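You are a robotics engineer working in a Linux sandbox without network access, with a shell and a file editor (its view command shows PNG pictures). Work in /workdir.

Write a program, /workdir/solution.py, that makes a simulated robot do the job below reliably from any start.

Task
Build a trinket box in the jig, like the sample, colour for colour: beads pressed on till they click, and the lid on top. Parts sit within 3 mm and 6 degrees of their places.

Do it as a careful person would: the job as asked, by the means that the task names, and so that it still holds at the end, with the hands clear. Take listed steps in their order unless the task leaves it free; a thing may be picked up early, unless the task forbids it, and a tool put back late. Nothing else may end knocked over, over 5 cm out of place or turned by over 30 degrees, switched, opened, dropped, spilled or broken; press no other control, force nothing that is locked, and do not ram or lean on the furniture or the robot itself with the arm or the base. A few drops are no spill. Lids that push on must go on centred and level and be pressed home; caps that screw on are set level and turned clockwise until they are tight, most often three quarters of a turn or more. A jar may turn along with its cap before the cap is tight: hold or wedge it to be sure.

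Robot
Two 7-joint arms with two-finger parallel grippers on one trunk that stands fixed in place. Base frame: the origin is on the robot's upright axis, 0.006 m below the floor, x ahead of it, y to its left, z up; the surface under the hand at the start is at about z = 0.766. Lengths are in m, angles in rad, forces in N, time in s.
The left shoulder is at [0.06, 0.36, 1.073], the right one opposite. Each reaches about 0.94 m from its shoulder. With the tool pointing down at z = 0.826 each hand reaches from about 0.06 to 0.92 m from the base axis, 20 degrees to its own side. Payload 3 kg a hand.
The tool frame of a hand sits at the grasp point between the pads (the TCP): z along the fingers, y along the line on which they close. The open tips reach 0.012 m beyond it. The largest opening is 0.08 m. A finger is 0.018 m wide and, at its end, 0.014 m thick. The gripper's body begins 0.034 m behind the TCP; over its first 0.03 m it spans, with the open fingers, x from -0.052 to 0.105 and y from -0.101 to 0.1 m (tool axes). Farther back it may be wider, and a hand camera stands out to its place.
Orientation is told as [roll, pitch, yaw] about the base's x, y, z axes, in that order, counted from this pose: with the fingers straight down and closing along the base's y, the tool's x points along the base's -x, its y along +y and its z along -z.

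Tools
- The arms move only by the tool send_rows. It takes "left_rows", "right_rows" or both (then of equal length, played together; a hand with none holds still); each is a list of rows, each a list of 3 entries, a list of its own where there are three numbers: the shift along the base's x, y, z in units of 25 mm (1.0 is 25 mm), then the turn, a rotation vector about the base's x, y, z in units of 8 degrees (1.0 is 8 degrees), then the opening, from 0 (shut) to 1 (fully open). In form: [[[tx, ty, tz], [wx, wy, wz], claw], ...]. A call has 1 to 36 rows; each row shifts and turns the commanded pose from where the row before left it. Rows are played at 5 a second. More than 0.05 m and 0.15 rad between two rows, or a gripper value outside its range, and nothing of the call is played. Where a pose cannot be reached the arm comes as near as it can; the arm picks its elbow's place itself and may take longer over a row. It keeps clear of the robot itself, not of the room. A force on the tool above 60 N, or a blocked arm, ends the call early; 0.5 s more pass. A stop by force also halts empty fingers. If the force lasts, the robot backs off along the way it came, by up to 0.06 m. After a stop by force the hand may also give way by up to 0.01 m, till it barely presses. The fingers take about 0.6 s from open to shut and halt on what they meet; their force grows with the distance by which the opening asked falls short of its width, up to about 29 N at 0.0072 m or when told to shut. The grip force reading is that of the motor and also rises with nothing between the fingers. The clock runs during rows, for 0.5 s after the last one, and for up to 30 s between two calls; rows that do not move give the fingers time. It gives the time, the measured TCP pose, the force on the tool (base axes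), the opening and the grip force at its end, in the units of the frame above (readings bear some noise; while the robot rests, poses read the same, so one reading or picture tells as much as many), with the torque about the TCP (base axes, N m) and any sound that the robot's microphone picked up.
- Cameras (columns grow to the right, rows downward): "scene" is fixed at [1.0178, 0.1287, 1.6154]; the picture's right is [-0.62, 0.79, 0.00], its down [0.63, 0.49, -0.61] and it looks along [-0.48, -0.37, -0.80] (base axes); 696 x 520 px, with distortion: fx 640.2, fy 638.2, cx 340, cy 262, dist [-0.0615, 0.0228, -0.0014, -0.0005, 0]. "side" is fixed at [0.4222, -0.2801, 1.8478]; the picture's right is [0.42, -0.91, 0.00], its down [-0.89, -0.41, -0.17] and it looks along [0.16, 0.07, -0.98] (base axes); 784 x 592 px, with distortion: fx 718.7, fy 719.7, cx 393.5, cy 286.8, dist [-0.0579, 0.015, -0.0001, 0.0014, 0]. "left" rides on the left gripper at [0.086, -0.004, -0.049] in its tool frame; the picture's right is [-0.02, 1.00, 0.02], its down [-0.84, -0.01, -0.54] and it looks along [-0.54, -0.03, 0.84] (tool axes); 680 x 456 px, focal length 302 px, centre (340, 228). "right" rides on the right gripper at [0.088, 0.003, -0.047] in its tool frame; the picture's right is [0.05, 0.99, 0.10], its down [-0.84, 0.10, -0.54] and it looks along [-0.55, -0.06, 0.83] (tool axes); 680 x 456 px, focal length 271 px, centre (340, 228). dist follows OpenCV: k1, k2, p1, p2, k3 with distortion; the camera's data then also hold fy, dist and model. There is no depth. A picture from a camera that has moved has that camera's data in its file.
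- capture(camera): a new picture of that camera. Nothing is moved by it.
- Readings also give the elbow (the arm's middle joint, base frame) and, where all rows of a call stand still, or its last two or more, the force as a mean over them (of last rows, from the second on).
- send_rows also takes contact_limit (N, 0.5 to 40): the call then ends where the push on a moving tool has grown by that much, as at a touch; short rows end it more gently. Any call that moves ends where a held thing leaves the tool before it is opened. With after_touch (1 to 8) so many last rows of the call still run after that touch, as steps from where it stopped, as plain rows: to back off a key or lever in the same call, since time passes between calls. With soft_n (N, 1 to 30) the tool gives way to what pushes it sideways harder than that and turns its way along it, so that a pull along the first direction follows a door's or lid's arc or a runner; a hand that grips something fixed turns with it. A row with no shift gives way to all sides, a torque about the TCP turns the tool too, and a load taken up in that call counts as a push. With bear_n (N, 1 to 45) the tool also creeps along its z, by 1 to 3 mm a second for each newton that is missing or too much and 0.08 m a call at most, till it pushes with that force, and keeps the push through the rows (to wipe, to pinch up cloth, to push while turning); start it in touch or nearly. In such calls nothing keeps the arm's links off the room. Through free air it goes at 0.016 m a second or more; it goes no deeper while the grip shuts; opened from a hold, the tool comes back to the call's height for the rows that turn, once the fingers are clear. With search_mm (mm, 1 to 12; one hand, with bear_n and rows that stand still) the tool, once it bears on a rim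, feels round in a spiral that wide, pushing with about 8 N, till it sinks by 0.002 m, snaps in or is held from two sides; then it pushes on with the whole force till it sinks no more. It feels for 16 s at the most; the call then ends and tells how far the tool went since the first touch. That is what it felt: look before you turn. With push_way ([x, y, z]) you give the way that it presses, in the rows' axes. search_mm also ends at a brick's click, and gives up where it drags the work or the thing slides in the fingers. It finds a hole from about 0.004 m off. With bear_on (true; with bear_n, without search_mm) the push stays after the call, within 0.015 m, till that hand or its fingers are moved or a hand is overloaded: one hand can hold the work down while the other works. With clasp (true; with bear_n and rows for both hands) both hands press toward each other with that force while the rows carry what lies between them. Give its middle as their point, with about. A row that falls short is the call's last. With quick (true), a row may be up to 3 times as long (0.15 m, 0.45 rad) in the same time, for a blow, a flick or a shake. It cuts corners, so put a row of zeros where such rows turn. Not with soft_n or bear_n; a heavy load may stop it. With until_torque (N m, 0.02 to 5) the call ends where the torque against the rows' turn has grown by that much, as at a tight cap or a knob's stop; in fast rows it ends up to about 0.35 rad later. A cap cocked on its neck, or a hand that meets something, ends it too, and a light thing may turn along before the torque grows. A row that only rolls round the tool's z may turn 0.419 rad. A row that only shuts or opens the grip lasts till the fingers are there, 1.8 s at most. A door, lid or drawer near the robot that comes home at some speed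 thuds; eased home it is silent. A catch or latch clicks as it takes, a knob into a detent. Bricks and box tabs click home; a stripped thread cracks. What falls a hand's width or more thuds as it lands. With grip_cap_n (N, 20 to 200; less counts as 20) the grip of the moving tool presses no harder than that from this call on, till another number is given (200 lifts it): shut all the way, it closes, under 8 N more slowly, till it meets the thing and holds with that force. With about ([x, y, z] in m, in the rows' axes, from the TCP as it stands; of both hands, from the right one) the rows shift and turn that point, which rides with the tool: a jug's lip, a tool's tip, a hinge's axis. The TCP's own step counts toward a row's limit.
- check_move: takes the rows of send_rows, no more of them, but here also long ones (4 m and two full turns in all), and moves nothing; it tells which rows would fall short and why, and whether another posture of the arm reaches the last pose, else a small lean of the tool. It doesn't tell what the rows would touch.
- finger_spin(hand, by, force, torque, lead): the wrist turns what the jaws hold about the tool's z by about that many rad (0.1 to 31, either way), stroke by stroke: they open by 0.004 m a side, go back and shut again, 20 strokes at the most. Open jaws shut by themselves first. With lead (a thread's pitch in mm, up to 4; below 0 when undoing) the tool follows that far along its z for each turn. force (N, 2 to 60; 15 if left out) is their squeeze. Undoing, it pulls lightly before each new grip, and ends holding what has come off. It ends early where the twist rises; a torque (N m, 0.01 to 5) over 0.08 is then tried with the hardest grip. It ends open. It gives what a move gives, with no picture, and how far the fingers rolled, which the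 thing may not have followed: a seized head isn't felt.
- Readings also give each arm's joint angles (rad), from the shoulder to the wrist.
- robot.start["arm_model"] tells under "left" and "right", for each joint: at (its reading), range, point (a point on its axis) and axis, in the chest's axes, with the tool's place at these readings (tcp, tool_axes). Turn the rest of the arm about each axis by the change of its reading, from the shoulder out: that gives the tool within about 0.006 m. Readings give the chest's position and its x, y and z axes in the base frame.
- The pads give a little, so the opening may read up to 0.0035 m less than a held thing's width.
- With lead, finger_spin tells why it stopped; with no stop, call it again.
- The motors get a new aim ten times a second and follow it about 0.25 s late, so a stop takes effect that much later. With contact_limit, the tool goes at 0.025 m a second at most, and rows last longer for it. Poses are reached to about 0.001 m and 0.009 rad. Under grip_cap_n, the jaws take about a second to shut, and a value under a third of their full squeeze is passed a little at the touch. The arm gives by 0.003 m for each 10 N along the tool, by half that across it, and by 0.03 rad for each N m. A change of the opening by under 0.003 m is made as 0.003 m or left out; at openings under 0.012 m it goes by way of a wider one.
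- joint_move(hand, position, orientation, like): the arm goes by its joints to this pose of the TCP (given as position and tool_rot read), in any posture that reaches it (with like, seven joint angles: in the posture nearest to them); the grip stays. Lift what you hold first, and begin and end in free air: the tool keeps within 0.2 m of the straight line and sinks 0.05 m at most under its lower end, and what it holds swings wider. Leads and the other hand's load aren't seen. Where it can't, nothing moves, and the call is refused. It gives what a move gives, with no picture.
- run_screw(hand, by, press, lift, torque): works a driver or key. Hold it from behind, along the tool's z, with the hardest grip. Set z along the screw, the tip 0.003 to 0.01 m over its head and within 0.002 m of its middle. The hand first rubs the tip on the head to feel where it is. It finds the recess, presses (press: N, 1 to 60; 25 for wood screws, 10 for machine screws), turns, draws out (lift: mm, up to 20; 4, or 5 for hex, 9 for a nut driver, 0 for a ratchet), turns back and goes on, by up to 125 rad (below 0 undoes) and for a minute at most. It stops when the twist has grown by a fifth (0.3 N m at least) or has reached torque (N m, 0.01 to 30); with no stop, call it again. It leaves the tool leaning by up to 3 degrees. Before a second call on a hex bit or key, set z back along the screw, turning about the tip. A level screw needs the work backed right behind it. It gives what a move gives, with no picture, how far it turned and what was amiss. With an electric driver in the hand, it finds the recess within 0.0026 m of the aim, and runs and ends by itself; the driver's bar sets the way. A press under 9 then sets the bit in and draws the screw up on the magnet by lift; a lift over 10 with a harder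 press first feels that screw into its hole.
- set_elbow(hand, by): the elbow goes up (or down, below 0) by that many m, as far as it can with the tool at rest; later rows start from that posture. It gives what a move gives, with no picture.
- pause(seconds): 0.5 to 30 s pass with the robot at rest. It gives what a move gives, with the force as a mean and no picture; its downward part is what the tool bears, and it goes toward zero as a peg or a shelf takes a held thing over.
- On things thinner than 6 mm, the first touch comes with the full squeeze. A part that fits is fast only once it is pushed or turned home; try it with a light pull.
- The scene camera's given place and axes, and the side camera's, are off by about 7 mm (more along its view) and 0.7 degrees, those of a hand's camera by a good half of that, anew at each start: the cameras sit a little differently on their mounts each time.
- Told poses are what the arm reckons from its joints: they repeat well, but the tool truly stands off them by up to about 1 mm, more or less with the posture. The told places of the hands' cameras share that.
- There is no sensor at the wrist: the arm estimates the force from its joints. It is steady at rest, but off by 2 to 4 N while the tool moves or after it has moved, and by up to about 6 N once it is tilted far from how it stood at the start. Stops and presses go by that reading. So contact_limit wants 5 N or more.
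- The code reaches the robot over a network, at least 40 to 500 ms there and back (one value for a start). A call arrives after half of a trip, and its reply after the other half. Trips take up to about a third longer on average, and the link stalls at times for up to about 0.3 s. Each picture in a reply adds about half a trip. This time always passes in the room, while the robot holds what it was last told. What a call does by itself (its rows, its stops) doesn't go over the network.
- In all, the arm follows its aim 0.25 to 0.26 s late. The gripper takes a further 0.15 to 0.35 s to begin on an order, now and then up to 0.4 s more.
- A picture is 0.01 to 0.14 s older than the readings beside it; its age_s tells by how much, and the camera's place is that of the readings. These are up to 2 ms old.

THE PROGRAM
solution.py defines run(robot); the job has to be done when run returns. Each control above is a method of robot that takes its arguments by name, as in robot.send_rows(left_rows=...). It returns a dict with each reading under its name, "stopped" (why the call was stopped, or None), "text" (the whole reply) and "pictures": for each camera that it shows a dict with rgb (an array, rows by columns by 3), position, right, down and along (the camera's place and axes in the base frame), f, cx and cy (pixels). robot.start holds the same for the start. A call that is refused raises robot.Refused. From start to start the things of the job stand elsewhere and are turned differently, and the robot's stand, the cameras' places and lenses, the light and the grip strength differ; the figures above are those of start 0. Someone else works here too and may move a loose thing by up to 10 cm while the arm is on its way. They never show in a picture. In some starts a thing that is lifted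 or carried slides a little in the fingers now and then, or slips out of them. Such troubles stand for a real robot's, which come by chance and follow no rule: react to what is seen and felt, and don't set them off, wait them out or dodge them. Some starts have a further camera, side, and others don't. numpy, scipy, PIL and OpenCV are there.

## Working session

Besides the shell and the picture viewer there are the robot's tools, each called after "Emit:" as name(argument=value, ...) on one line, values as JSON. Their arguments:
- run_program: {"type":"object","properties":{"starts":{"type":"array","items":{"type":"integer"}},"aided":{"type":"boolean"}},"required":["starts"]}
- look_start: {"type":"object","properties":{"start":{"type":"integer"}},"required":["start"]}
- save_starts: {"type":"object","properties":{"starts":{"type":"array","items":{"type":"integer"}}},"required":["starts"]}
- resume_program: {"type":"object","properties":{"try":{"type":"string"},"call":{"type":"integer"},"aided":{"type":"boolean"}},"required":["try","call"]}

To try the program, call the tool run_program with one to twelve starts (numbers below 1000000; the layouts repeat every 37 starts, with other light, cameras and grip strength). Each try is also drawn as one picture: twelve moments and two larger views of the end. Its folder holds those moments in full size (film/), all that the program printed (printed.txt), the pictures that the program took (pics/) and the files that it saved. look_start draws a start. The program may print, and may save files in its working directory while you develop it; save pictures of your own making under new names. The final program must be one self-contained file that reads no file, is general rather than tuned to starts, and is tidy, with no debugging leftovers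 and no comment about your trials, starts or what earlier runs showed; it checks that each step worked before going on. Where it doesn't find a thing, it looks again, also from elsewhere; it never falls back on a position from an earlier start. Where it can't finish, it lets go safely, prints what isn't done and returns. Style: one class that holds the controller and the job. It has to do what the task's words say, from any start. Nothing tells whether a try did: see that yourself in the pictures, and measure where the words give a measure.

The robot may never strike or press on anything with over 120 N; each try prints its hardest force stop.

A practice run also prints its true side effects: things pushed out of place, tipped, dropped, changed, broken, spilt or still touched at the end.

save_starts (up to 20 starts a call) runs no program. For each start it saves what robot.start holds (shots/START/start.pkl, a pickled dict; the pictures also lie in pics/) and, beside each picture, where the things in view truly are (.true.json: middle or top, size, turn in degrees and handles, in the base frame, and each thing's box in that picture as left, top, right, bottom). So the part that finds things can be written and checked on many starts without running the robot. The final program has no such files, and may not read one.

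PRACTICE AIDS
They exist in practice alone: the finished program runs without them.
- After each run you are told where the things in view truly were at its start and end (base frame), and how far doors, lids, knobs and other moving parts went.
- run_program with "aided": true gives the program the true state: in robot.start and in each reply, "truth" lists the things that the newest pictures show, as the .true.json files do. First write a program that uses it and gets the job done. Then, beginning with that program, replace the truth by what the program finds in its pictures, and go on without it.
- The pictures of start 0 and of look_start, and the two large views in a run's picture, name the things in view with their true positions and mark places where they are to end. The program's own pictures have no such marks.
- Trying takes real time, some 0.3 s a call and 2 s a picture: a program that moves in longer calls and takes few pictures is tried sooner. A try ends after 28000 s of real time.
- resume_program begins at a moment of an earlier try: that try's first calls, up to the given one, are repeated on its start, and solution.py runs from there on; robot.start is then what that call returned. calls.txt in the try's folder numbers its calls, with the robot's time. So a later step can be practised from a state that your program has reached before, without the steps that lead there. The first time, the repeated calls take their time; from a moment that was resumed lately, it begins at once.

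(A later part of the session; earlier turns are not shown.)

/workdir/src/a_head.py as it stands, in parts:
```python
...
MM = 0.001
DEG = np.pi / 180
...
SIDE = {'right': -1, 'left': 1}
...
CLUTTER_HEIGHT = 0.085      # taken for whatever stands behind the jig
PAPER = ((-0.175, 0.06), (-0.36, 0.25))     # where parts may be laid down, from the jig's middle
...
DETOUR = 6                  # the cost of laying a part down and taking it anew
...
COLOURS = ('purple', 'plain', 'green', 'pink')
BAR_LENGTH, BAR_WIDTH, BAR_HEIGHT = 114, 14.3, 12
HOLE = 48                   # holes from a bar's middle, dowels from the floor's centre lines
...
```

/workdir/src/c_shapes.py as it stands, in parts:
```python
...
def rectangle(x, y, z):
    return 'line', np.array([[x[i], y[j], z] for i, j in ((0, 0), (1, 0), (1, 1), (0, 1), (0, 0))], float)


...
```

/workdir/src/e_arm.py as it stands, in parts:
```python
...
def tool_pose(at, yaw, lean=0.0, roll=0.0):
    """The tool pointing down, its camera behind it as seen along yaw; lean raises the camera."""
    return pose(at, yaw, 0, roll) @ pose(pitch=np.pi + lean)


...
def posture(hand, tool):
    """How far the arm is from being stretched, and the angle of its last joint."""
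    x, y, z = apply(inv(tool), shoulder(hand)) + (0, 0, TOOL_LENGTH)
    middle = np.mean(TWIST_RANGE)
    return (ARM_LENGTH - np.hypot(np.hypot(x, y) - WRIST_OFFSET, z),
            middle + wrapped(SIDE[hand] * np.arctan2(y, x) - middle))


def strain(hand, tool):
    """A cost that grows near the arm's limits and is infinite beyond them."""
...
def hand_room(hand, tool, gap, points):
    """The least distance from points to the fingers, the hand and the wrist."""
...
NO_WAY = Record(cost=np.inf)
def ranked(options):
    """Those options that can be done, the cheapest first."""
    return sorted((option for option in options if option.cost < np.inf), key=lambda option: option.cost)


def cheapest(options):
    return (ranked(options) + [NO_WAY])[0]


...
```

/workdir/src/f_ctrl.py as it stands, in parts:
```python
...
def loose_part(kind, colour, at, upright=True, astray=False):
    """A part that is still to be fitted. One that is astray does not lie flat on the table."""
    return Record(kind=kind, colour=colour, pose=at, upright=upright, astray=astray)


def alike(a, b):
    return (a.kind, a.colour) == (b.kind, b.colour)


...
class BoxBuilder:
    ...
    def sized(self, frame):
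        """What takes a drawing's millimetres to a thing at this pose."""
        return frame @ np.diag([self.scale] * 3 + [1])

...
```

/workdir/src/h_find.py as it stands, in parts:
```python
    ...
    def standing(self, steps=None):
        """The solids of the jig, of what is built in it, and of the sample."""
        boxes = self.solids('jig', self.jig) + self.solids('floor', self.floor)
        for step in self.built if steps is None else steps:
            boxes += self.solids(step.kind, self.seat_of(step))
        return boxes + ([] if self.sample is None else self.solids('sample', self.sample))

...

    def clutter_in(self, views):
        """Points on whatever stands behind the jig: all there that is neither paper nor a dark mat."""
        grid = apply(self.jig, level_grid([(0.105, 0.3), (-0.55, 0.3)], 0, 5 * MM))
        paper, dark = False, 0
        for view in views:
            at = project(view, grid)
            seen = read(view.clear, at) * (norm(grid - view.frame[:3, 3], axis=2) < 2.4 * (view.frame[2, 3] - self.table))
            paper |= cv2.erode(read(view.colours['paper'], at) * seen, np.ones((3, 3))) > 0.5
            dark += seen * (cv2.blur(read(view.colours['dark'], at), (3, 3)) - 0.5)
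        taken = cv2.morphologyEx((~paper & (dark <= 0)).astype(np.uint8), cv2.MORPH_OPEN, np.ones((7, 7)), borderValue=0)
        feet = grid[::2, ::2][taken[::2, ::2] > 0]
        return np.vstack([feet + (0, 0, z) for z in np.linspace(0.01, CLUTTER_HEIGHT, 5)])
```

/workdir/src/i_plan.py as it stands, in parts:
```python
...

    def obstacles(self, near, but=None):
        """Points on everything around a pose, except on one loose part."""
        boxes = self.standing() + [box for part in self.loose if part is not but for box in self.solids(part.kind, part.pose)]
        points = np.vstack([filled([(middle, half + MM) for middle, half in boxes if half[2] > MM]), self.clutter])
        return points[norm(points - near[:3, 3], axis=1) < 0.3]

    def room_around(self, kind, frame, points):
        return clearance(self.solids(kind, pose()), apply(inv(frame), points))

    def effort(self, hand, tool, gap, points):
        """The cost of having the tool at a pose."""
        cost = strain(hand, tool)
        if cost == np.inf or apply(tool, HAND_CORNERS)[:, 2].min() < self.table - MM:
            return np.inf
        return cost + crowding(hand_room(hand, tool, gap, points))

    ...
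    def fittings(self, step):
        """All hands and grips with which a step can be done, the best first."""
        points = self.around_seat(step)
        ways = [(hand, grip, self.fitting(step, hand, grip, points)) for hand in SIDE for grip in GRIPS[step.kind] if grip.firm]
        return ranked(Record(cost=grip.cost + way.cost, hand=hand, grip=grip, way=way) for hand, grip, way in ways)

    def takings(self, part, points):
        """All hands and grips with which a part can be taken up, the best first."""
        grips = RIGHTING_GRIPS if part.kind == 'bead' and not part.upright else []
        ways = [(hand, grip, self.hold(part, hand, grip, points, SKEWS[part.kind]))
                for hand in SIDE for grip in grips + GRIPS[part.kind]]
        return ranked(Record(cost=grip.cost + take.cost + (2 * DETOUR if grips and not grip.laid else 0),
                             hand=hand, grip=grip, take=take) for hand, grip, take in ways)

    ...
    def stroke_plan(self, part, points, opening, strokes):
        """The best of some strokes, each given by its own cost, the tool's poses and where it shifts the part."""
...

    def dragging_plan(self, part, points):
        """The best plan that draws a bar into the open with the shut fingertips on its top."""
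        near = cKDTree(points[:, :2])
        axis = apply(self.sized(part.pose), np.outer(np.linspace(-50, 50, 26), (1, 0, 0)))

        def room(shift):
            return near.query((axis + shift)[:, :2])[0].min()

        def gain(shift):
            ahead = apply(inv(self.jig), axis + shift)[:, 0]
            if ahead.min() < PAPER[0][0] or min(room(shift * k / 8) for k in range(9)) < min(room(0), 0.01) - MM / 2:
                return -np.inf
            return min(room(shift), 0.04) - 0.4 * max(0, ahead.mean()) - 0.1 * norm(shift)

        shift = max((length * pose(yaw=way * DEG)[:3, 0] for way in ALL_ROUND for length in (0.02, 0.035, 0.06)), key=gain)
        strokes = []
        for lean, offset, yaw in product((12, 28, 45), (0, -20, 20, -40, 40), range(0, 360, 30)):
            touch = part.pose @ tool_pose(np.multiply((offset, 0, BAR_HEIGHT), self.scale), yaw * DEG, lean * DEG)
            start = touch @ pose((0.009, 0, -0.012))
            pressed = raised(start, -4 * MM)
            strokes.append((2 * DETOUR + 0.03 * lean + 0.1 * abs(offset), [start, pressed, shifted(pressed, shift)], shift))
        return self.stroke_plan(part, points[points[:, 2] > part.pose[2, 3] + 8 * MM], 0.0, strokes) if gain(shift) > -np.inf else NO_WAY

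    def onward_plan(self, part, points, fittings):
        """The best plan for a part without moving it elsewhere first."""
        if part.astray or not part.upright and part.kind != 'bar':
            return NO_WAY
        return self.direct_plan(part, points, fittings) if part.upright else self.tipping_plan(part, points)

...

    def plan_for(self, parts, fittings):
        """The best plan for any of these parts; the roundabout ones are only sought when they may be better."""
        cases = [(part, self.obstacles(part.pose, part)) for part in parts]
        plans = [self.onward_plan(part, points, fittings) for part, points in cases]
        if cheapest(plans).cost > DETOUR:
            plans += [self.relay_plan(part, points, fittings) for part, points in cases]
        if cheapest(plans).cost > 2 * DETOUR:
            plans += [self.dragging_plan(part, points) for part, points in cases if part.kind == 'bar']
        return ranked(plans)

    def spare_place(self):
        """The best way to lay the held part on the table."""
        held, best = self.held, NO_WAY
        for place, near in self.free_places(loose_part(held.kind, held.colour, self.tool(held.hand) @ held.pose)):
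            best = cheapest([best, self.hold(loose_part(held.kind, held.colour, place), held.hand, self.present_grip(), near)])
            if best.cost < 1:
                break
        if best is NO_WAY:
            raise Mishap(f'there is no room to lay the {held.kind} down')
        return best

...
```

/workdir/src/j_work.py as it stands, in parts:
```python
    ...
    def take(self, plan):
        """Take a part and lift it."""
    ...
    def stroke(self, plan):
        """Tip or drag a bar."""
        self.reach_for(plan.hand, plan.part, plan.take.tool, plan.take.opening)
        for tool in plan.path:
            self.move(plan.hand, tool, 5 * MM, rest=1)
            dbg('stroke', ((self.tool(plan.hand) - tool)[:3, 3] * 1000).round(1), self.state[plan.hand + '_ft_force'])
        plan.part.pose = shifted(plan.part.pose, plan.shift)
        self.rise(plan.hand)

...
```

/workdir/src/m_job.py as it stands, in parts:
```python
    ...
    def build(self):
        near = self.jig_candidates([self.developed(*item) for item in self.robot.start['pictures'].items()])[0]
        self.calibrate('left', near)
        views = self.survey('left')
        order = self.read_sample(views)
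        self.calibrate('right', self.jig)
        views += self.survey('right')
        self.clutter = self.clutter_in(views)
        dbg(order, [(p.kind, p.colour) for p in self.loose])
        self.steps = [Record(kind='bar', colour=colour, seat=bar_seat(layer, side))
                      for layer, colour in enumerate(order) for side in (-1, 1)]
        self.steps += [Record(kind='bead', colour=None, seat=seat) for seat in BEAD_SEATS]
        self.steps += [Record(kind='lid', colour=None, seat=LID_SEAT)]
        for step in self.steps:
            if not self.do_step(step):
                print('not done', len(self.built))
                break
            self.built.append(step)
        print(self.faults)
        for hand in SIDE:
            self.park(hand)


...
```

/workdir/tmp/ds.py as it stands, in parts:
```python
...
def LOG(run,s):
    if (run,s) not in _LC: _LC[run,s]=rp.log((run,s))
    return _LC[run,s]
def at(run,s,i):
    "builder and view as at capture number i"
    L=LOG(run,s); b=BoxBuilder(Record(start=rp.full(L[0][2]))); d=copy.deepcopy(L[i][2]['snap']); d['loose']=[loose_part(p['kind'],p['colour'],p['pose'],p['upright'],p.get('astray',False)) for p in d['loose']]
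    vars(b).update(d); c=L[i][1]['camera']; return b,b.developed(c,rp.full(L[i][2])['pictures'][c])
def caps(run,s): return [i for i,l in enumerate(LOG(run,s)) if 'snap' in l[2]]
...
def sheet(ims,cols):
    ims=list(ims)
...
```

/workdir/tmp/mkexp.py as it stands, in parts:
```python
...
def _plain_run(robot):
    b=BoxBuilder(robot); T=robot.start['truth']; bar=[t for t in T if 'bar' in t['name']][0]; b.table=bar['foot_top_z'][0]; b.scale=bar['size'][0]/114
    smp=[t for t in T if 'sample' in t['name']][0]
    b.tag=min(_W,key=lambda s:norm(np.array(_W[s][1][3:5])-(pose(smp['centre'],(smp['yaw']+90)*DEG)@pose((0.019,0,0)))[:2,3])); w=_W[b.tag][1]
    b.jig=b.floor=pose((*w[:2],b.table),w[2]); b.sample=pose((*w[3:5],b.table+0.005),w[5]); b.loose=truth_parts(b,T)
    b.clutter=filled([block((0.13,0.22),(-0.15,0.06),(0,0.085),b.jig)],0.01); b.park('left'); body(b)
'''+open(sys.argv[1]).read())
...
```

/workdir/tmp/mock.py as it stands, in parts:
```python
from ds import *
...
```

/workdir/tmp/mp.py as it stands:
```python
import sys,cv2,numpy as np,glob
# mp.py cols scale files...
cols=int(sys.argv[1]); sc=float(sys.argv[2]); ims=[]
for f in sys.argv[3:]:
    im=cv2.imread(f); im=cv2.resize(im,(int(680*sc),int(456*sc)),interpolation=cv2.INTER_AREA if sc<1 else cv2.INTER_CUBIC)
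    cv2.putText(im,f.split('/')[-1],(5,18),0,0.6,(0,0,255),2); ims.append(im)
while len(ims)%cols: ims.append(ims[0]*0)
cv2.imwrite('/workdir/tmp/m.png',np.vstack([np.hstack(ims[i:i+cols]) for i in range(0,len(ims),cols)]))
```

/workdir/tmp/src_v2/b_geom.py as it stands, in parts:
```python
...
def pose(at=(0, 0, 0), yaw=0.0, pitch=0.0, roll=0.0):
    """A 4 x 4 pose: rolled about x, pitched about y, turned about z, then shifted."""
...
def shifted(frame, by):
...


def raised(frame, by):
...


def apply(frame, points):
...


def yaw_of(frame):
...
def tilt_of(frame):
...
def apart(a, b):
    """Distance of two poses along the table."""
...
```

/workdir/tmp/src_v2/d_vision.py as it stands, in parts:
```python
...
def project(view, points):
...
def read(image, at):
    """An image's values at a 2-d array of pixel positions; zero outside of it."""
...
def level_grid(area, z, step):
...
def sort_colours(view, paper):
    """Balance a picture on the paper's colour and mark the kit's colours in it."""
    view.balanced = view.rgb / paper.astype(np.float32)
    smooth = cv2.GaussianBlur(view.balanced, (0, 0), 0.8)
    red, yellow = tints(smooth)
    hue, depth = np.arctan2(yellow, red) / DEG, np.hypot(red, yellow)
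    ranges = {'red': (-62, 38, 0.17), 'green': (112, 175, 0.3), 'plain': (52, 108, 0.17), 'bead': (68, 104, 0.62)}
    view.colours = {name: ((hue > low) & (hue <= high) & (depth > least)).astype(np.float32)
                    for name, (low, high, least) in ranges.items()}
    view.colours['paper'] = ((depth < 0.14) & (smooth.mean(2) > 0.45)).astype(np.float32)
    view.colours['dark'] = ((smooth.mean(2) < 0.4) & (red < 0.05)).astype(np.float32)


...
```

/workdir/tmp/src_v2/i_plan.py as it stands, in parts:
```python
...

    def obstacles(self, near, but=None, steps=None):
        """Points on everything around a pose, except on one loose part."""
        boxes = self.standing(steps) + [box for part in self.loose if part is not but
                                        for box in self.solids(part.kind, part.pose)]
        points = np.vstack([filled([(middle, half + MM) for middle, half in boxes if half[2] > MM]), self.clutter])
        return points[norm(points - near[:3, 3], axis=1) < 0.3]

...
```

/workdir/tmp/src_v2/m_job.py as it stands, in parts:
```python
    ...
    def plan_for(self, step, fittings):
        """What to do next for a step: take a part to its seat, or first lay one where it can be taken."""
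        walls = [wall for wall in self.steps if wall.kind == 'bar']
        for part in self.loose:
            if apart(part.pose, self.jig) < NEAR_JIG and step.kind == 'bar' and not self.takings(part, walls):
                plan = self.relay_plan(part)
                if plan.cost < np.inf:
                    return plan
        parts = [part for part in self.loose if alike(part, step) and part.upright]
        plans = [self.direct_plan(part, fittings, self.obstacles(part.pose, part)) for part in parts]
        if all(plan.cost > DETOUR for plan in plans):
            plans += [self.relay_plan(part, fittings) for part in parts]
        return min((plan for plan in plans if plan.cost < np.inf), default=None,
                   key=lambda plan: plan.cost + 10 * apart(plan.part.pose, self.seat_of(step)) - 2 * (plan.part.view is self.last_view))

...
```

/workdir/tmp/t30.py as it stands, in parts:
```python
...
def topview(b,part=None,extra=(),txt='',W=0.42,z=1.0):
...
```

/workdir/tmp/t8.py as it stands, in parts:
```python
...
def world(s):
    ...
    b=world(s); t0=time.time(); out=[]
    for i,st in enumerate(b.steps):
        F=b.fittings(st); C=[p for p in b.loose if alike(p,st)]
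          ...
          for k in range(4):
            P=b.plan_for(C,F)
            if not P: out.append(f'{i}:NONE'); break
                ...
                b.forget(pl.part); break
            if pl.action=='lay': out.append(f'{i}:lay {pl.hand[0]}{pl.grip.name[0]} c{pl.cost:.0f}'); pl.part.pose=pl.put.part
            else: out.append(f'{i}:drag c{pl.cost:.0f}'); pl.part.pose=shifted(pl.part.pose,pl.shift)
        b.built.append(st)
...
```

```bash
cd /workdir && for s in 1 2 14 21; do echo == $s; grep -E "X |stroke" runs/013_start$s/dbg.txt | awk '/stroke/{l=$0;next}{print $0 "   <<" substr(l,index(l,"stroke")+7)}' | cut -c1-130; done
```

```text
== 1
[11] X 90 90 12 0 4 err [0.0, 1.0] yaw -1 tilt 0   <<[0.7, -1.0, 4.2] [-0.8, -1.0, 8.4]
[15] X something was in the way to the bar   <<[0.7, -1.0, 4.2] [-0.8, -1.0, 8.4]
[25] X 0 90 12 0 4 err [1.0, 0.0] yaw -1 tilt 0   <<[1.9, -1.4, 4.4] [-0.5, 1.2, 8.1]
[34] X 45 60 12 0 4 err [-0.0, 1.0] yaw 0 tilt 0   <<[2.1, -0.0, 4.7] [2.2, 2.3, 5.6]
[43] X 90 90 0 0 4 err [1.0, -0.0] yaw 0 tilt 0   <<[0.9, -0.8, 4.5] [-2.4, 0.3, 9.9]
[52] X 90 90 28 0 4 err [-0.0, 0.0] yaw 0 tilt 0   <<[0.8, 1.3, 4.2] [-1.1, 3.1, 9.0]
[61] X 0 0 45 0 4 err [-2.0, 1.0] yaw 0 tilt 0   <<[0.9, 1.3, 4.3] [-0.2, 1.9, 6.6]
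[70] X 90 90 12 0 8 err [0.0, 0.0] yaw 0 tilt 0   <<[3.7, 0.6, 8.2] [3.0, 2.6, 12.0]
== 2
[11] X 90 90 12 0 4 err [1.0, 45.0] yaw 0 tilt 0   <<[1.0, -0.4, -0.5] [1.2, 0.0, -0.2]
[21] X 90 90 12 -3.5 4 err [-0.0, -4.0] yaw 0 tilt 0   <<[0.3, -2.7, 4.3] [-1.1, -1.6, 9.5]
[31] X 0 90 12 0 4 err [-3.0, -0.0] yaw 0 tilt 0   <<[1.5, 2.4, 4.5] [3.6, 3.9, 7.5]
[40] X 45 60 12 0 4 err [-6.0, -4.0] yaw 0 tilt 0   <<[0.7, 1.0, 4.6] [-1.9, 1.5, 8.3]
[49] X 90 90 0 0 4 err [2.0, 6.0] yaw 0 tilt 0   <<[1.9, 1.4, 4.7] [1.8, 3.9, 7.5]
[58] X 90 90 28 0 4 err [-1.0, -3.0] yaw 0 tilt 0   <<[0.9, -1.3, 4.3] [1.0, -4.6, 8.2]
[68] X 0 0 45 0 4 err [4.0, 2.0] yaw 0 tilt 0   <<[-0.1, -1.6, 4.3] [-1.4, -3.0, 8.4]
[78] X 90 90 12 0 8 err [3.0, 9.0] yaw 0 tilt 90   <<[1.7, 0.0, -0.4] [1.2, 0.1, -0.8]
== 14
[11] X 90 90 12 0 4 err [0.0, 2.0] yaw 0 tilt 0   <<[2.4, 1.1, 4.6] [1.7, 1.1, 6.5]
[20] X 90 90 12 -3.5 4 err [0.0, -2.0] yaw 0 tilt 0   <<[0.5, -1.2, 4.5] [-2.3, -1.8, 7.8]
[29] X 0 90 12 0 4 err [-2.0, -0.0] yaw 1 tilt 0   <<[0.4, 0.8, 4.6] [-2.9, 1.6, 6.4]
[38] X 45 60 12 0 4 err [2.0, 2.0] yaw 0 tilt 0   <<[2.5, 0.3, 4.4] [3.4, -2.2, 6.8]
[47] X 90 90 0 0 4 err [2.0, -5.0] yaw 0 tilt 0   <<[1.2, -1.7, 4.5] [-2.7, -3.0, 9.0]
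[47] X 90 90 28 0 none   <<[1.2, -1.7, 4.5] [-2.7, -3.0, 9.0]
[56] X 0 0 45 0 4 err [-2.0, 4.0] yaw 0 tilt 0   <<[0.1, 0.3, 4.5] [-1.8, 2.7, 6.5]
[56] X 90 90 12 0 none   <<[0.1, 0.3, 4.5] [-1.8, 2.7, 6.5]
== 21
[6] X something was in the way to the bar   <<
[11] X something was in the way to the bar   <<
[21] X 0 90 12 0 4 err [-4.0, -2.0] yaw 0 tilt 0   <<[0.2, 0.3, 4.1] [-4.8, 0.8, 10.4]
[30] X 45 60 12 0 4 err [4.0, 7.0] yaw -1 tilt 0   <<[-1.3, 0.4, 4.0] [-19.9, 3.8, 12.0]
[34] X something was in the way to the bar   <<[-1.3, 0.4, 4.0] [-19.9, 3.8, 12.0]
[39] X something was in the way to the bar   <<[-1.3, 0.4, 4.0] [-19.9, 3.8, 12.0]
[49] X 0 0 45 0 4 err [2.0, -3.0] yaw 0 tilt 0   <<[1.0, 2.2, 4.0] [-4.0, 6.7, 11.7]
[53] X something was in the way to the bar   <<[1.0, 2.2, 4.0] [-4.0, 6.7, 11.7]
```

```bash
cd /workdir/tmp && python3 - <<'E'
from ds import *
L=LOG(13,21)
for i in (5,6,10,11,26,27,28,33,34,38,39,52,53):
    o=L[i][2]
    if 'right_position' in o: print(i,o['right_position'],np.round(o['right_tool_rot'],2),o['right_ft_force'],str(o['stopped'])[:70])
L=LOG(13,1)
for i in (14,15):
    o=L[i][2]
    if 'right_position' in o: print(i,o['right_position'],np.round(o['right_tool_rot'],2),o['right_ft_force'],str(o['stopped'])[:70])
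seen={}
for s in (21,1,2,14):
  for l in LOG(13,s):
    for t in l[2].get('truth',[]):
        if not any(w in t['name'] for w in('bar','bead','lid','sample','floor')): seen[s,t['name']]=(t['centre'],t.get('size'),t.get('foot_top_z'))
for k,v in seen.items(): print(k,v)
E
ls ../runs/013_start21/film | head -20; python3 mp.py 2 0.9 ../runs/013_start21/pics/000_scene.png $(ls ../runs/013_start21/film/* | sed -n '7p')
```

```text
6 [0.7273, -0.5169, 0.7976] [0.   0.21 1.01] [-0.3, 0.4, 1.3] stopped in row 6 (right hand): the force on the tool changed by as muc
11 [0.7259, -0.5206, 0.7948] [0.   0.21 1.01] [-1.4, 0.4, -0.3] stopped in row 7 (right hand): the force on the tool changed by as muc
26 [0.7262, -0.5155, 0.7849] [-0.    0.21  0.48] [-3.7, 1.4, 8.4] None
27 [0.7826, -0.5011, 0.7848] [-0.03  0.19  0.45] [-19.9, 3.8, 12.0] None
28 [0.7848, -0.5023, 0.8948] [-0.    0.21  0.48] [-2.2, 0.1, -0.8] None
34 [0.7824, -0.5016, 0.8027] [-0. -0.  1.] [-1.1, 0.8, 1.5] stopped in row 5 (right hand): the force on the tool changed by as muc
39 [0.7807, -0.5041, 0.8136] [0.   0.49 1.  ] [-1.1, 2.6, -0.1] stopped in row 3 (right hand): the force on the tool changed by as muc
53 [0.7793, -0.5074, 0.8057] [-0.    0.21  0.99] [-1.3, 0.5, 1.0] stopped in row 5 (right hand): the force on the tool changed by as muc
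15 [0.7862, -0.4817, 0.7827] [-0.    0.21  0.52] [-0.5, 0.7, -0.4] stopped in row 7 (right hand): the force on the tool changed by as muc
(21, 'cotton rag') ([0.674, 0.359, 0.761], None, None)
(21, 'green turf mat') ([0.986, -0.593, 0.833], [0.387, 0.283, 0.007], [0.83, 0.837])
(21, 'stick house frame') ([1.007, -0.57, 0.918], [0.134, 0.124, 0.162], [0.837, 0.999])
(21, 'square stick pot') ([0.905, -0.359, 0.782], [0.075, 0.054, 0.043], [0.76, 0.803])
(21, 'striped stick panel') ([1.007, -0.571, 0.933], [0.114, 0.118, 0.004], [0.931, 0.935])
(21, 'pen stand with a star') ([0.843, -0.242, 0.801], [0.109, 0.082, 0.083], [0.76, 0.843])
(21, 'turf offcut') ([0.909, 0.064, 0.763], [0.142, 0.293, 0.007], [0.76, 0.767])
(21, 'skewer panel') ([1.022, -0.452, 0.84], [0.092, 0.105, 0.006], [0.837, 0.843])
(21, 'wood chip') ([0.867, -0.612, 0.838], [0.01, 0.004, 0.002], [0.837, 0.839])
(1, 'cotton rag') ([0.745, 0.391, 0.751], None, None)
(1, 'wood chip') ([0.875, -0.591, 0.828], [0.009, 0.004, 0.002], [0.827, 0.829])
(1, 'green turf mat') ([0.996, -0.574, 0.824], [0.387, 0.283, 0.007], [0.82, 0.827])
(1, 'stick house frame') ([1.006, -0.552, 0.909], [0.135, 0.126, 0.164], [0.827, 0.991])
(1, 'square stick pot') ([0.94, -0.355, 0.774], [0.081, 0.059, 0.047], [0.75, 0.797])
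(1, 'pen stand with a star') ([0.89, -0.213, 0.791], [0.107, 0.081, 0.081], [0.75, 0.832])
(1, 'turf offcut') ([0.968, 0.084, 0.754], [0.147, 0.282, 0.007], [0.75, 0.757])
(1, 'braided stick pot') ([1.005, -0.16, 0.871], [0.063, 0.063, 0.095], [0.823, 0.919])
(2, 'cotton rag') ([0.712, 0.451, 0.765], None, None)
(2, 'wood chip') ([1.088, -0.535, 0.843], [0.015, 0.004, 0.002], [0.841, 0.844])
(2, 'green turf mat') ([1.112, -0.461, 0.838], [0.387, 0.283, 0.007], [0.834, 0.842])
(2, 'craft stick') ([1.102, -0.589, 0.846], [0.113, 0.01, 0.002], [0.841, 0.85])
(2, 'pen stand with a star') ([0.955, -0.077, 0.804], [0.105, 0.079, 0.08], [0.764, 0.844])
(2, 'turf offcut') ([0.983, 0.186, 0.768], [0.144, 0.278, 0.007], [0.764, 0.771])
(2, 'square stick pot') ([1.063, -0.242, 0.789], [0.084, 0.061, 0.048], [0.764, 0.813])
(14, 'wood chip') ([0.94, -0.553, 0.839], [0.01, 0.004, 0.002], [0.838, 0.84])
(14, 'green turf mat') ([1.061, -0.533, 0.835], [0.387, 0.283, 0.007], [0.831, 0.839])
(14, 'craft stick') ([1.029, -0.658, 0.843], [0.113, 0.01, 0.002], [0.838, 0.847])
(14, 'square stick pot') ([0.975, -0.296, 0.784], [0.077, 0.056, 0.045], [0.762, 0.806])
(14, 'stick house frame') ([1.081, -0.51, 0.912], [0.122, 0.114, 0.148], [0.838, 0.986])
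00_0s.png
01_14s.png
02_20s.png
03_33s.png
04_45s.png
05_60s.png
06_65s.png
07_79s.png
08_91s.png
09_106s.png
10_115s.png
11_123s.png
```

View /workdir/tmp/m.png

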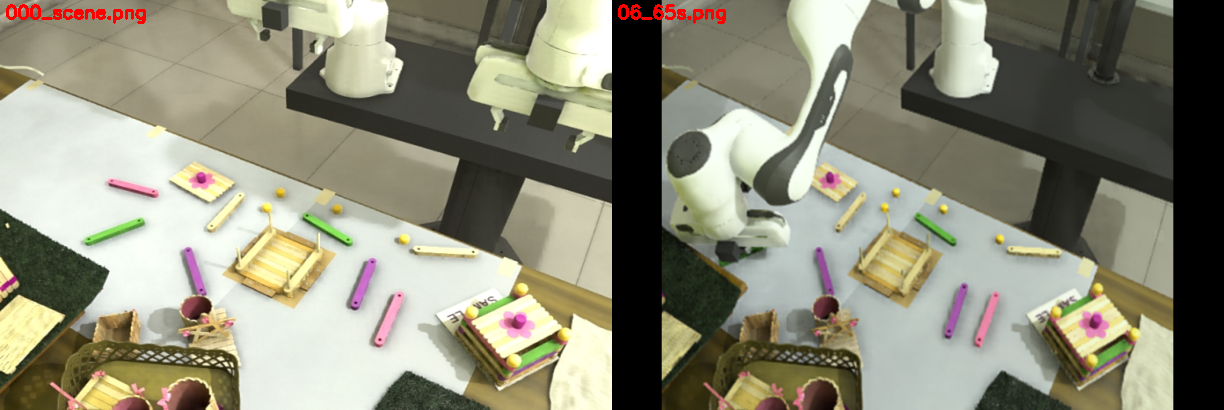

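```bash
cd /workdir && python3 - <<'E'
import re
p='src/h_find.py'; s=open(p).read()
a=s.index('    def clutter_in')
s=s[:a]+'''    def clutter_in(self, views):
        """Points on whatever stands behind the jig: all there that no picture shows as bare paper."""
        grid = apply(self.jig, level_grid([(0.105, 0.3), (-0.55, 0.3)], 0, 5 * MM))
        paper = False
        for view in views:
            seen = read(view.colours['paper'] * view.clear, project(view, grid))
            seen *= norm(grid - view.frame[:3, 3], axis=2) < 2.4 * (view.frame[2, 3] - self.table)
            paper |= cv2.erode(seen, np.ones((3, 3))) > 0.5
        taken = cv2.morphologyEx((~paper).astype(np.uint8), cv2.MORPH_OPEN, np.ones((7, 7)), borderValue=0)
        feet = grid[::2, ::2][taken[::2, ::2] > 0]
        return np.vstack([feet + (0, 0, z) for z in np.linspace(0.01, CLUTTER_HEIGHT, 5)])
'''
open(p,'w').write(s)
p='src/d_vision.py'; s=open(p).read()
s=s.replace("    view.colours['dark'] = ((smooth.mean(2) < 0.4) & (red < 0.05)).astype(np.float32)\n","")
open(p,'w').write(s)
E
grep -n "dark'" src/*.py; ./build.sh src/dev.py; cd tmp; cat > t31.py <<'E'
from ds import *
run=int(sys.argv[1]); ims=[]
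for s in map(int,sys.argv[2:]):
    L=LOG(run,s); C=caps(run,s); first=[i for i in C if L[i][2]['snap']['steps']][0]; b,_=at(run,s,first)
    I=[i for i in C if i<first and len(L[i][2]['snap']['jig_for'])>(L[i][1]['camera']=='right') and L[i][2]['snap']['aim'][L[i][1]['camera']][2,3]-b.table>0.19]
    V=[at(run,s,i)[1] for i in I]; cl=b.clutter_in(V)
    G=level_grid([(-0.05,0.34),(-0.58,0.4)],0,0.0015)[::-1,::-1]; W=apply(b.jig,G)
    w=[read(v.clear,project(v,W))/norm(W-v.frame[:3,3],axis=2)**8+1e-9 for v in V]
    im=(sum(read(v.rgb,project(v,W))*k[...,None] for v,k in zip(V,w))/sum(w)[...,None])[:,:,::-1].astype(np.uint8).copy()
    def px(P): P=apply(inv(b.jig),P); return np.c_[(G[0,0,1]-P[:,1])/0.0015,(G[0,0,0]-P[:,0])/0.0015].round().astype(np.int32)
    for u in px(cl): cv2.circle(im,tuple(u.tolist()),1,(0,0,255),-1)
    T={t['name']:t for l in L[:first] for t in l[2].get('truth',[]) if 'size' in t and not any(w in t['name'] for w in('bar','bead','lid','floor')) and t['foot_top_z'][1]-b.table>0.02}
    for t in T.values():
        P=apply(pose(t['centre'],t['yaw']*DEG),rectangle(*[(-a/2,a/2) for a in t['size'][:2]],0)[1]); cv2.polylines(im,[px(P)],True,(255,0,0),1); cv2.putText(im,str(round((t['foot_top_z'][1]-b.table)*1000)),tuple(px(np.array([t['centre']]))[0].tolist()),0,0.5,(255,255,0),2)
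    ims.append(im)
sheet(ims,2)
E
python3 t31.py 11 0 3 7 9 10 13
```

```text
(no output)
```

View /workdir/tmp/m.png

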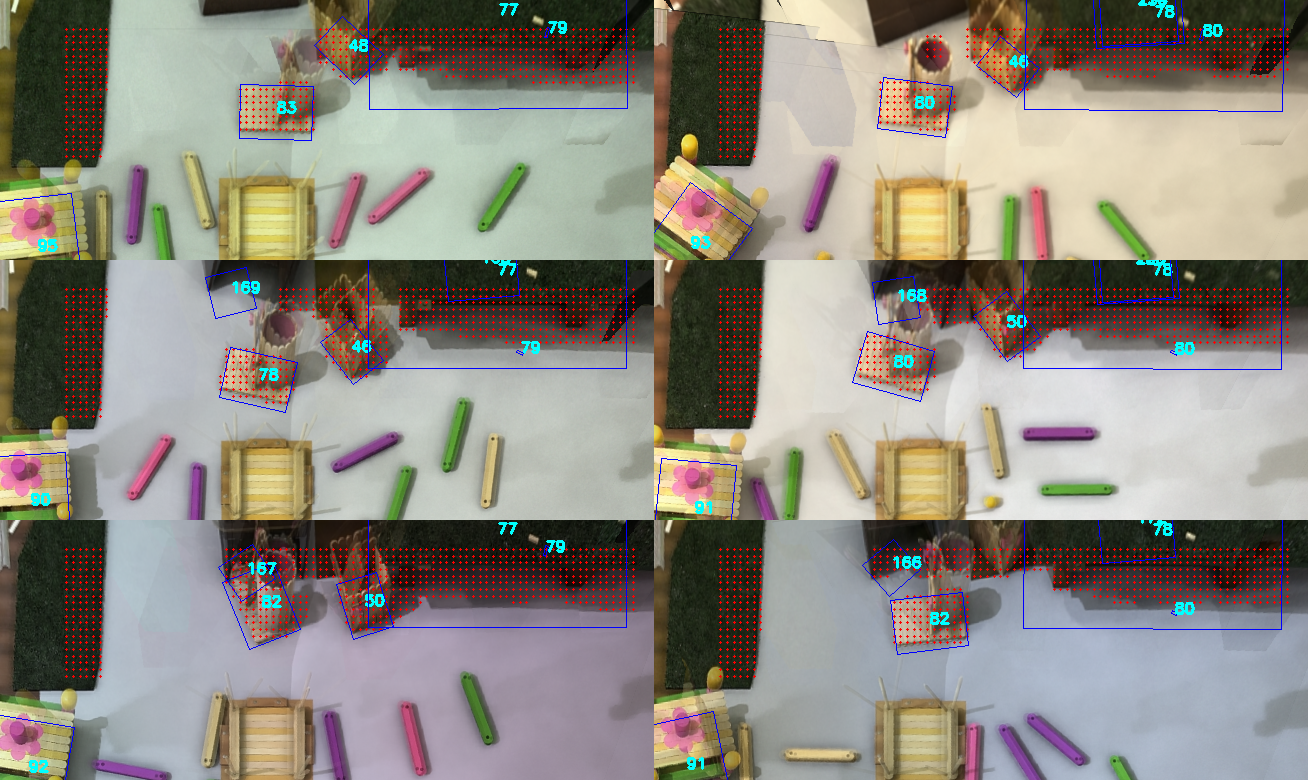

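```bash
cd /workdir && python3 - <<'E'
p='src/h_find.py'; s=open(p).read()
a=s.index('    def clutter_in')
s=s[:a]+'''    def clutter_in(self, views):
        """Points on whatever stands behind the jig: all that no picture shows as bare paper, and the table's back."""
        strip = level_grid([(0.105, BACK + 0.04), (-0.55, 0.22)], 0, 5 * MM)
        grid, paper = apply(self.jig, strip), False
        for view in views:
            seen = read(view.colours['paper'] * view.clear, project(view, grid))
            seen *= norm(grid - view.frame[:3, 3], axis=2) < 2.4 * (view.frame[2, 3] - self.table)
            paper |= cv2.erode(seen, np.ones((3, 3))) > 0.5
        taken = (~paper | (strip[..., 0] > BACK)).astype(np.uint8)
        feet = grid[::2, ::2][cv2.morphologyEx(taken, cv2.MORPH_OPEN, np.ones((7, 7)), borderValue=0)[::2, ::2] > 0]
        return np.vstack([feet + (0, 0, z) for z in np.linspace(0.01, CLUTTER_HEIGHT, 5)])
'''
open(p,'w').write(s)
p='src/a_head.py'; s=open(p).read()
s=s.replace("PAPER = ","BACK = 0.172                # from the jig's middle to the table's back part, where things overhang\nPAPER = ")
open(p,'w').write(s)
p='src/i_plan.py'; s=open(p).read()
a=s.index('    def dragging_plan'); b=s.index('    def onward_plan')
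s=s[:a]+s[b:]
a=s.index('    def plan_for')
s=s[:a]+'''    def dragging_plan(self, part, points, fittings):
        """The best plan that draws a bar, with the shut fingertips on its top, to where it is easy to go on with."""
        near = cKDTree(points[:, :2])
        axis = apply(self.sized(part.pose), np.outer(np.linspace(-50, 50, 51), (1, 0, 0)))
        across = part.pose[:3, 1]

        def outlook(shift):
            rooms = [near.query((axis + share * shift)[:, :2])[0].min() for share in np.linspace(0, 1, 12)]
            if min(rooms) < min(rooms[0] - MM, 0.011) or apply(inv(self.jig), axis + shift)[:, 0].min() < PAPER[0][0]:
                return NO_WAY
            moved = loose_part(part.kind, part.colour, shifted(part.pose, shift), part.upright)
            onward = min(self.onward_plan(moved, points, fittings[:8]).cost,
                         3 * DETOUR - 100 * self.room_around(part.kind, raised(moved.pose, 0.05), points))
            return Record(cost=1.5 * DETOUR + onward + 10 * (norm(shift) + abs(shift @ across)), shift=shift)

        def strokes(option):
            for lean, offset, yaw in product((12, 28, 45), (0, -20, 20, -40, 40), range(0, 360, 30)):
                spot = offset, -3 * option.shift @ across / norm(option.shift), BAR_HEIGHT
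                start = part.pose @ tool_pose(np.multiply(spot, self.scale), yaw * DEG, lean * DEG) @ pose((0.009, 0, -0.012))
                path = [start] + [shifted(raised(start, -4 * MM), share * option.shift) for share in (0, 0.5, 1)]
                yield option.cost + 0.03 * lean + 0.1 * abs(offset), path, option.shift

        best = NO_WAY
        for option in ranked(outlook(length * pose(yaw=yaw_of(part.pose) + way * DEG)[:3, 0])
                             for way, length in product(range(0, 360, 20), (0.025, 0.05, 0.08, 0.115)))[:8]:
            if option.cost + 2 < best.cost:
                best = cheapest([best, self.stroke_plan(part, points[points[:, 2] > self.table + 8 * MM], 0.0, strokes(option))])
        return best

'''+s[a:]
s=s.replace("""        if cheapest(plans).cost > 2 * DETOUR:
            plans += [self.dragging_plan(part, points) for""","""        if cheapest(plans).cost > 2 * DETOUR:
            plans += [self.dragging_plan(part, points, fittings) for""")
open(p,'w').write(s)
E
./build.sh src/dev.py; cd tmp; sed -i "s/b.clutter=filled(\[block((0.13,0.22),(-0.15,0.06),(0,0.085),b.jig)\],0.01)/b.clutter=filled([block((0.135,0.2),(-0.07,0.05),(0,0.085),b.jig),block((0.175,0.2),(-0.55,0.22),(0,0.085),b.jig)],0.012)/" t8.py mkexp.py
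sed -i "s/drag c{pl.cost:.0f}')/drag c{pl.cost:.0f} {pl.hand[0]}{(pl.shift[:2]*1000).round().astype(int).tolist()}')/" t8.py
(python3 t8.py $(seq 0 2 24) > a.txt 2>&1 &  python3 t8.py $(seq 1 2 23) > b.txt 2>&1; wait); cat a.txt b.txt | sort -n | python3 -c "
import sys
for l in sys.stdin: print(l.split()[0],l.split()[1],*[p.strip() for p in l.split('|') if any(w in p for w in('lay','drag','NO'))],sep=' | ')"
```

```text
0 | 8s | 3:drag c11 r[80, -8]
1 | 2s
2 | 2s
3 | 3s | 1:lay r30 c14
4 | 4s | 1:lay r38 c11 | 2:lay l0 c8 | 3:lay l-15 c8
5 | 4s | 1:lay r30 c11
6 | 3s | 5:drag c11 l[8, 24]
7 | 2s
8 | 3s
9 | 7s | 9 7s  0:lay l10 c8 | 1:lay r30 c11 | 5:drag c10 l[-15, -20]
10 | 4s | 3:drag c10 r[-11, 22]
11 | 5s | 1:lay l30 c14 | 4:lay r-15 c7 | 5:NONE | 7:drag c10 r[-15, -20]
12 | 5s | 3:drag c13 r[-78, 17]
13 | 4s | 1:lay r-15 c7 | 3:lay r45 c11 | 7:drag c11 r[-41, -29]
14 | 2s
15 | 2s
16 | 3s | 7:lay r38 c10
17 | 6s | 2:lay r-15 c8 | 3:drag c11 l[-114, -12] | 5:lay l0 c7 | 7:lay r45 c12
18 | 8s | 1:drag c11 l[-80, -1] | 3:lay r0 c12
19 | 6s | 5:drag c11 r[-48, -15] | 7:lay r45 c12
20 | 5s | 5:lay l-15 c7 | 6:lay r-15 c9 | 7:lay r38 c11
21 | 2s
22 | 2s
23 | 5s | 5:lay r45 c10
24 | 2s
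```

```bash
cd /workdir/tmp && cat > t32.py <<'E'
from t8 import *
b=world(11); b.built=b.steps[:5]; st=b.steps[5]
b.loose=[p for p in b.loose if p.colour not in('purple','plain')]
part=min([p for p in b.loose if alike(p,st)],key=lambda p:apart(p.pose,b.jig)); pts=b.obstacles(part.pose,part); F=b.fittings(st)
print(part.pose[:2,3],apply(inv(b.jig),part.pose[:3,3])*1000,len(F))
sp=b.stroke_plan
def f(part,points,o,strokes):
    strokes=list(strokes); r=sp(part,points,o,strokes); print(strokes[0][0],strokes[0][2],r.cost)
    if 0:
      for c,path,sh in strokes[::7]: print([ (round(strain(h,path[0]),1),round(hand_room(h,path[0],0,points)*1000)) for h in SIDE],end=' ')
    return r
b.stroke_plan=f
print(b.dragging_plan(part,pts,F).cost)
E
python3 t32.py
```

```text
[ 0.88 -0.06] [46.7  74.83  0.  ] 29
11.01 [-0.11  0.   -0.  ] inf
12.788494203067458 [-0.09  0.08 -0.  ] inf
13.175547844893117 [-0.05  0.1  -0.  ] inf
15.769276685632132 [-0.02  0.02 -0.  ] inf
20.182837329336973 [-0.02  0.11 -0.  ] inf
20.380811715118394 [-0.01  0.08 -0.  ] inf
21.82066729553214 [ 0.01  0.05 -0.  ] inf
21.82066729553214 [-0.01  0.05 -0.  ] inf
inf
```

```bash
cd /workdir/tmp && cat > t32.py <<'E'
from t8 import *
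L=LOG(11,11); C=caps(11,11)
for i in ([i for i in C if L[i][2]['snap']['steps']][0],C[-1]):
    b,v=at(11,11,i); b.built=b.steps[:5]; st=b.steps[5]
    b.loose=[p for p in b.loose if p.colour not in('purple','plain')]
    part=min([p for p in b.loose if alike(p,st)],key=lambda p:apart(p.pose,b.jig)); pts=b.obstacles(part.pose,part); F=b.fittings(st)
    print(i,part.pose[:2,3],apply(inv(b.jig),part.pose[:3,3])*1000,len(F),b.jig[:2,3],yaw_of(b.jig)/DEG)
    sp=b.stroke_plan
    def f(part,points,o,strokes):
        strokes=list(strokes); r=sp(part,points,o,strokes); print(round(strokes[0][0]),strokes[0][2],r.cost, r.cost<99 and (r.hand,180-tilt_of(r.take.tool)/DEG,yaw_of(r.take.tool)/DEG))
        return r
    b.stroke_plan=f
    print([(p.action,p.cost) for p in b.plan_for([part],F)])
E
python3 t32.py
```

```text
47 [ 0.88 -0.06] [46.42 76.19 -0.1 ] 29 [ 0.83 -0.13] -1.3331354289669126
11 [-0.11  0.   -0.  ] inf False
13 [-0.09  0.08 -0.  ] inf False
13 [-0.06  0.1  -0.  ] inf False
15 [-0.02  0.02 -0.  ] inf False
18 [ 0.06  0.1  -0.  ] inf False
19 [ 0.02  0.11 -0.  ] inf False
20 [ 0.09  0.07 -0.  ] inf False
20 [ 0.02  0.08 -0.  ] inf False
[]
229 [ 0.88 -0.06] [41.76 74.77 -0.09] 30 [ 0.83 -0.13] -1.3331354289669126
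11 [-0.11  0.   -0.  ] inf False
13 [-0.09  0.08 -0.  ] inf False
13 [-0.06  0.1  -0.  ] inf False
14 [-0.01  0.02 -0.  ] inf False
18 [ 0.06  0.1  -0.  ] inf False
19 [ 0.02  0.11 -0.  ] inf False
20 [ 0.09  0.07 -0.  ] inf False
20 [ 0.02  0.08 -0.  ] inf False
[]
```

```bash
cd /workdir/tmp && cat > t32.py <<'E'
from t30 import *
b,v=at(11,11,47); b.built=b.steps[:5]; st=b.steps[5]
b.loose=[p for p in b.loose if p.colour not in('purple','plain')]
part=min([p for p in b.loose if alike(p,st)],key=lambda p:apart(p.pose,b.jig)); pts=b.obstacles(part.pose,part); pts=pts[pts[:,2]>b.table+0.008]
print(yaw_of(part.pose)/DEG)
for lean in (12,28,45):
  for off in (-40,40):
    out=[]
    for yaw in range(0,360,30):
        start = part.pose @ tool_pose(np.multiply((off,0,12), b.scale), yaw * DEG, lean * DEG) @ pose((0.009, 0, -0.012))
        out.append('/'.join(f'{posture(h,start)[0]*1000:.0f}'+('' if -3.55<posture(h,start)[1]<1.98 else 'T') for h in SIDE)+f':{hand_room("left",start,0,pts)*1000:.0f}')
    print(lean,off,*out)
sheet([topview(b,part)],1)
E
python3 t32.py
```

```text
178.75828662287924
12 -40 -78/-122:5 -76/-133:0 -83T/-149:0 -97/-167:1 -115/-182:0 -132/-188:0 -143/-185:19 -145/-173:10 -137/-155:13 -121/-138:11 -103/-125T:0 -88/-119:0
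12 40 -10/-56:0 -8/-67:0 -14T/-84:0 -28/-102:1 -45/-116:0 -62/-122:0 -74/-118:0 -76/-105:0 -69/-88:0 -54/-71:7 -36/-58T:0 -20/-53:0
28 -40 -38/-82:0 -34/-107:0 -49T/-149:0 -83/-197:0 -130/-236:0 -175/-254:0 -205/-245:2 -210/-213:4 -189/-166:18 -148/-121:19 -100/-89T:3 -60/-77:0
28 40 29/-18:0 33/-44:0 20T/-87:0 -13/-134:0 -59/-172:0 -104/-188:0 -135/-177:0 -142/-144:0 -122/-97:4 -83/-52:8 -35/-22T:0 6/-11:0
45 -40 -13/-57:0 -11/-91:0 -27T/-156:0 -77/-232:0 -150/-294:0 -222/-324:0 -271/-310:0 -279/-257:4 -245/-183:26 -179/-111:21 -103/-65T:3 -42/-52:0
45 40 52/6:0 56/-29:0 42T/-95:0 -6/-171:0 -79/-231:0 -151/-258:0 -200/-241:0 -211/-187:0 -180/-112:7 -116/-42:12 -41/2T:7 22/12:0
```

```bash
cd /workdir/tmp && cat >> t32.py <<'E'
print()
for n in (0,2,4,5):
  b.built=b.steps[:n]; pts=b.obstacles(part.pose,part); pts=pts[pts[:,2]>b.table+0.008]; R=[]
  for lean,off,yaw,h in product((-28,-12,12,20,28,36,45,52),(0,10,20,30,40,50),range(0,360,10),SIDE):
    start = part.pose @ tool_pose(np.multiply((off,0,12), b.scale), yaw * DEG, lean * DEG) @ pose((0.009*np.sign(lean), 0, -0.012))
    c=b.effort(h,start,0,pts)
    if c<9: R.append((round(c,1),lean,off,yaw,h[0]))
  print(n,len(R),sorted(R)[:9])
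E
python3 t32.py | tail -4
```

```text
0 29 [(0, -28, 20, 180, 'r'), (0, -28, 30, 180, 'r'), (0, -28, 30, 190, 'r'), (np.float64(0.0), 20, 40, 0, 'r'), (0, 28, 20, 0, 'r'), (0, 28, 30, 0, 'r'), (0, 36, 10, 0, 'r'), (np.float64(0.0), 36, 10, 350, 'r'), (np.float64(0.5), -28, 40, 190, 'r')]
2 29 [(0, -28, 20, 180, 'r'), (0, -28, 30, 180, 'r'), (0, -28, 30, 190, 'r'), (np.float64(0.0), 20, 40, 0, 'r'), (0, 28, 20, 0, 'r'), (0, 28, 30, 0, 'r'), (0, 36, 10, 0, 'r'), (np.float64(0.0), 36, 10, 350, 'r'), (np.float64(0.5), -28, 40, 190, 'r')]
4 2 [(np.float64(0.9), 52, 50, 320, 'r'), (np.float64(1.7), 52, 50, 290, 'l')]
5 2 [(np.float64(0.9), 52, 50, 320, 'r'), (np.float64(1.7), 52, 50, 290, 'l')]
```

```bash
cd /workdir && python3 - <<'E'
p='src/i_plan.py'; s=open(p).read()
s=s.replace('''    def obstacles(self, near, but=None):
        """Points on everything around a pose, except on one loose part."""
        boxes = self.standing() + [''','''    def obstacles(self, near, but=None, steps=None):
        """Points on everything around a pose, except on one loose part; now, or after some steps."""
        boxes = self.standing(steps) + [''')
s=s.replace('''        across = part.pose[:3, 1]

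        def outlook''','''        across = part.pose[:3, 1]
        later = self.obstacles(part.pose, part, self.steps[:WALL_STEPS]) if part.astray else points

        def outlook''')
s=s.replace('''            onward = min(self.onward_plan(moved, points, fittings[:8]).cost,
                         3 * DETOUR - 100 * self.room_around(part.kind, raised(moved.pose, 0.05), points))''','''            onward = min(self.onward_plan(moved, later, fittings[:8]).cost,
                         3 * DETOUR - 100 * self.room_around(part.kind, raised(moved.pose, 0.05), later))''')
s=s.replace("product((12, 28, 45), (0, -20, 20, -40, 40), range(0, 360, 30))","product((12, 28, 50), (0, -25, 25, -45, 45), range(0, 360, 18))")
s=s.replace('''    def spare_place(self):''','''    def gets_walled_in(self, part):
        """Whether no hand could get at a part once the walls stand."""
        points = self.obstacles(part.pose, part, self.steps[:WALL_STEPS])
        return (apart(part.pose, self.jig) < 0.13 and not self.takings(part, points)
                and (part.kind != 'bar' or self.dragging_plan(part, points, []).cost > 5 * DETOUR))

    def spare_place(self):''')
open(p,'w').write(s)
p='src/a_head.py'; s=open(p).read()
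s=s.replace("BAR_LENGTH, BAR_WIDTH","WALL_STEPS = 2 * len(COLOURS)\nBAR_LENGTH, BAR_WIDTH")
open(p,'w').write(s)
p='src/j_work.py'; s=open(p).read()
s=s.replace("        plan.part.pose = shifted(plan.part.pose, plan.shift)\n","        plan.part.pose, plan.part.astray = shifted(plan.part.pose, plan.shift), False\n")
open(p,'w').write(s)
p='src/m_job.py'; s=open(p).read()
s=s.replace("""        for step in self.steps:
            if not self.do_step""","""        for part in self.loose:
            part.astray = self.gets_walled_in(part)
        for step in self.steps:
            if not self.do_step""")
open(p,'w').write(s)
p='tmp/t8.py'; s=open(p).read()
s=s.replace("    for i,st in enumerate(b.steps):","    for p in b.loose: p.astray=b.gets_walled_in(p)\n    out.append(f'{time.time()-t0:.0f}s')\n    for i,st in enumerate(b.steps):")
s=s.replace("P=b.plan_for(C,F)","P=b.plan_for([p for p in b.loose if p.astray] or C,F)")
s=s.replace("            if pl.action=='lay':","            if pl.part.astray: out.append('early lay'); pl.part.astray=False\n            if pl.action=='lay':")
open(p,'w').write(s)
E
./build.sh src/dev.py; cd tmp; cat > allplan.sh <<'E'
(python3 t8.py $(seq 0 2 24) > a.txt 2>&1 &  python3 t8.py $(seq 1 2 23) > b.txt 2>&1; wait); cat a.txt b.txt | sort -n | python3 -c "
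import sys
for l in sys.stdin:
  P=[p.strip() for p in l.split('|') if any(w in p for w in('lay','drag','NO'))]
  if P: print(*l.split()[:3],*P,sep=' | ')"
E
sh allplan.sh
```

```text
0 | 11s | 3s | 3:drag c11 r[80, -8]
3 | 4s | 0s | 1:lay r30 c14
4 | 5s | 2s | 1:lay r38 c11 | 2:lay l0 c8 | 3:lay l-15 c8
5 | 7s | 3s | 1:lay r30 c11
6 | 5s | 2s | 5:drag c11 l[8, 24]
9 | 9s | 2s | 0:lay l10 c8 | 1:lay r30 c11 | 5:drag c10 l[-15, -20]
10 | 6s | 2s | 3:drag c10 r[-11, 22]
11 | 5s | 1s | early lay | 0:drag c27 r[-3, 25] | 1:lay l30 c12 | 5:lay r-15 c7 | 7:drag c10 r[-15, -20]
12 | 5s | 1s | 3:drag c12 r[71, -91]
13 | 4s | 0s | 1:lay r-15 c7 | 3:lay r45 c11 | 7:drag c11 r[-41, -29]
16 | 6s | 3s | 7:lay r38 c10
17 | 7s | 1s | 2:lay r-15 c8 | 3:drag c11 l[-114, -12] | 5:lay l0 c7 | 7:lay r45 c12
18 | 11s | 3s | 1:drag c11 l[80, 1] | 3:drag c12 r[-69, -40]
19 | 6s | 1s | 5:drag c11 r[-48, -15] | 7:lay r45 c12
20 | 7s | 2s | 5:lay l-15 c7 | 6:lay r-15 c9 | 7:lay r38 c11
23 | 6s | 1s | 5:lay r45 c10
```

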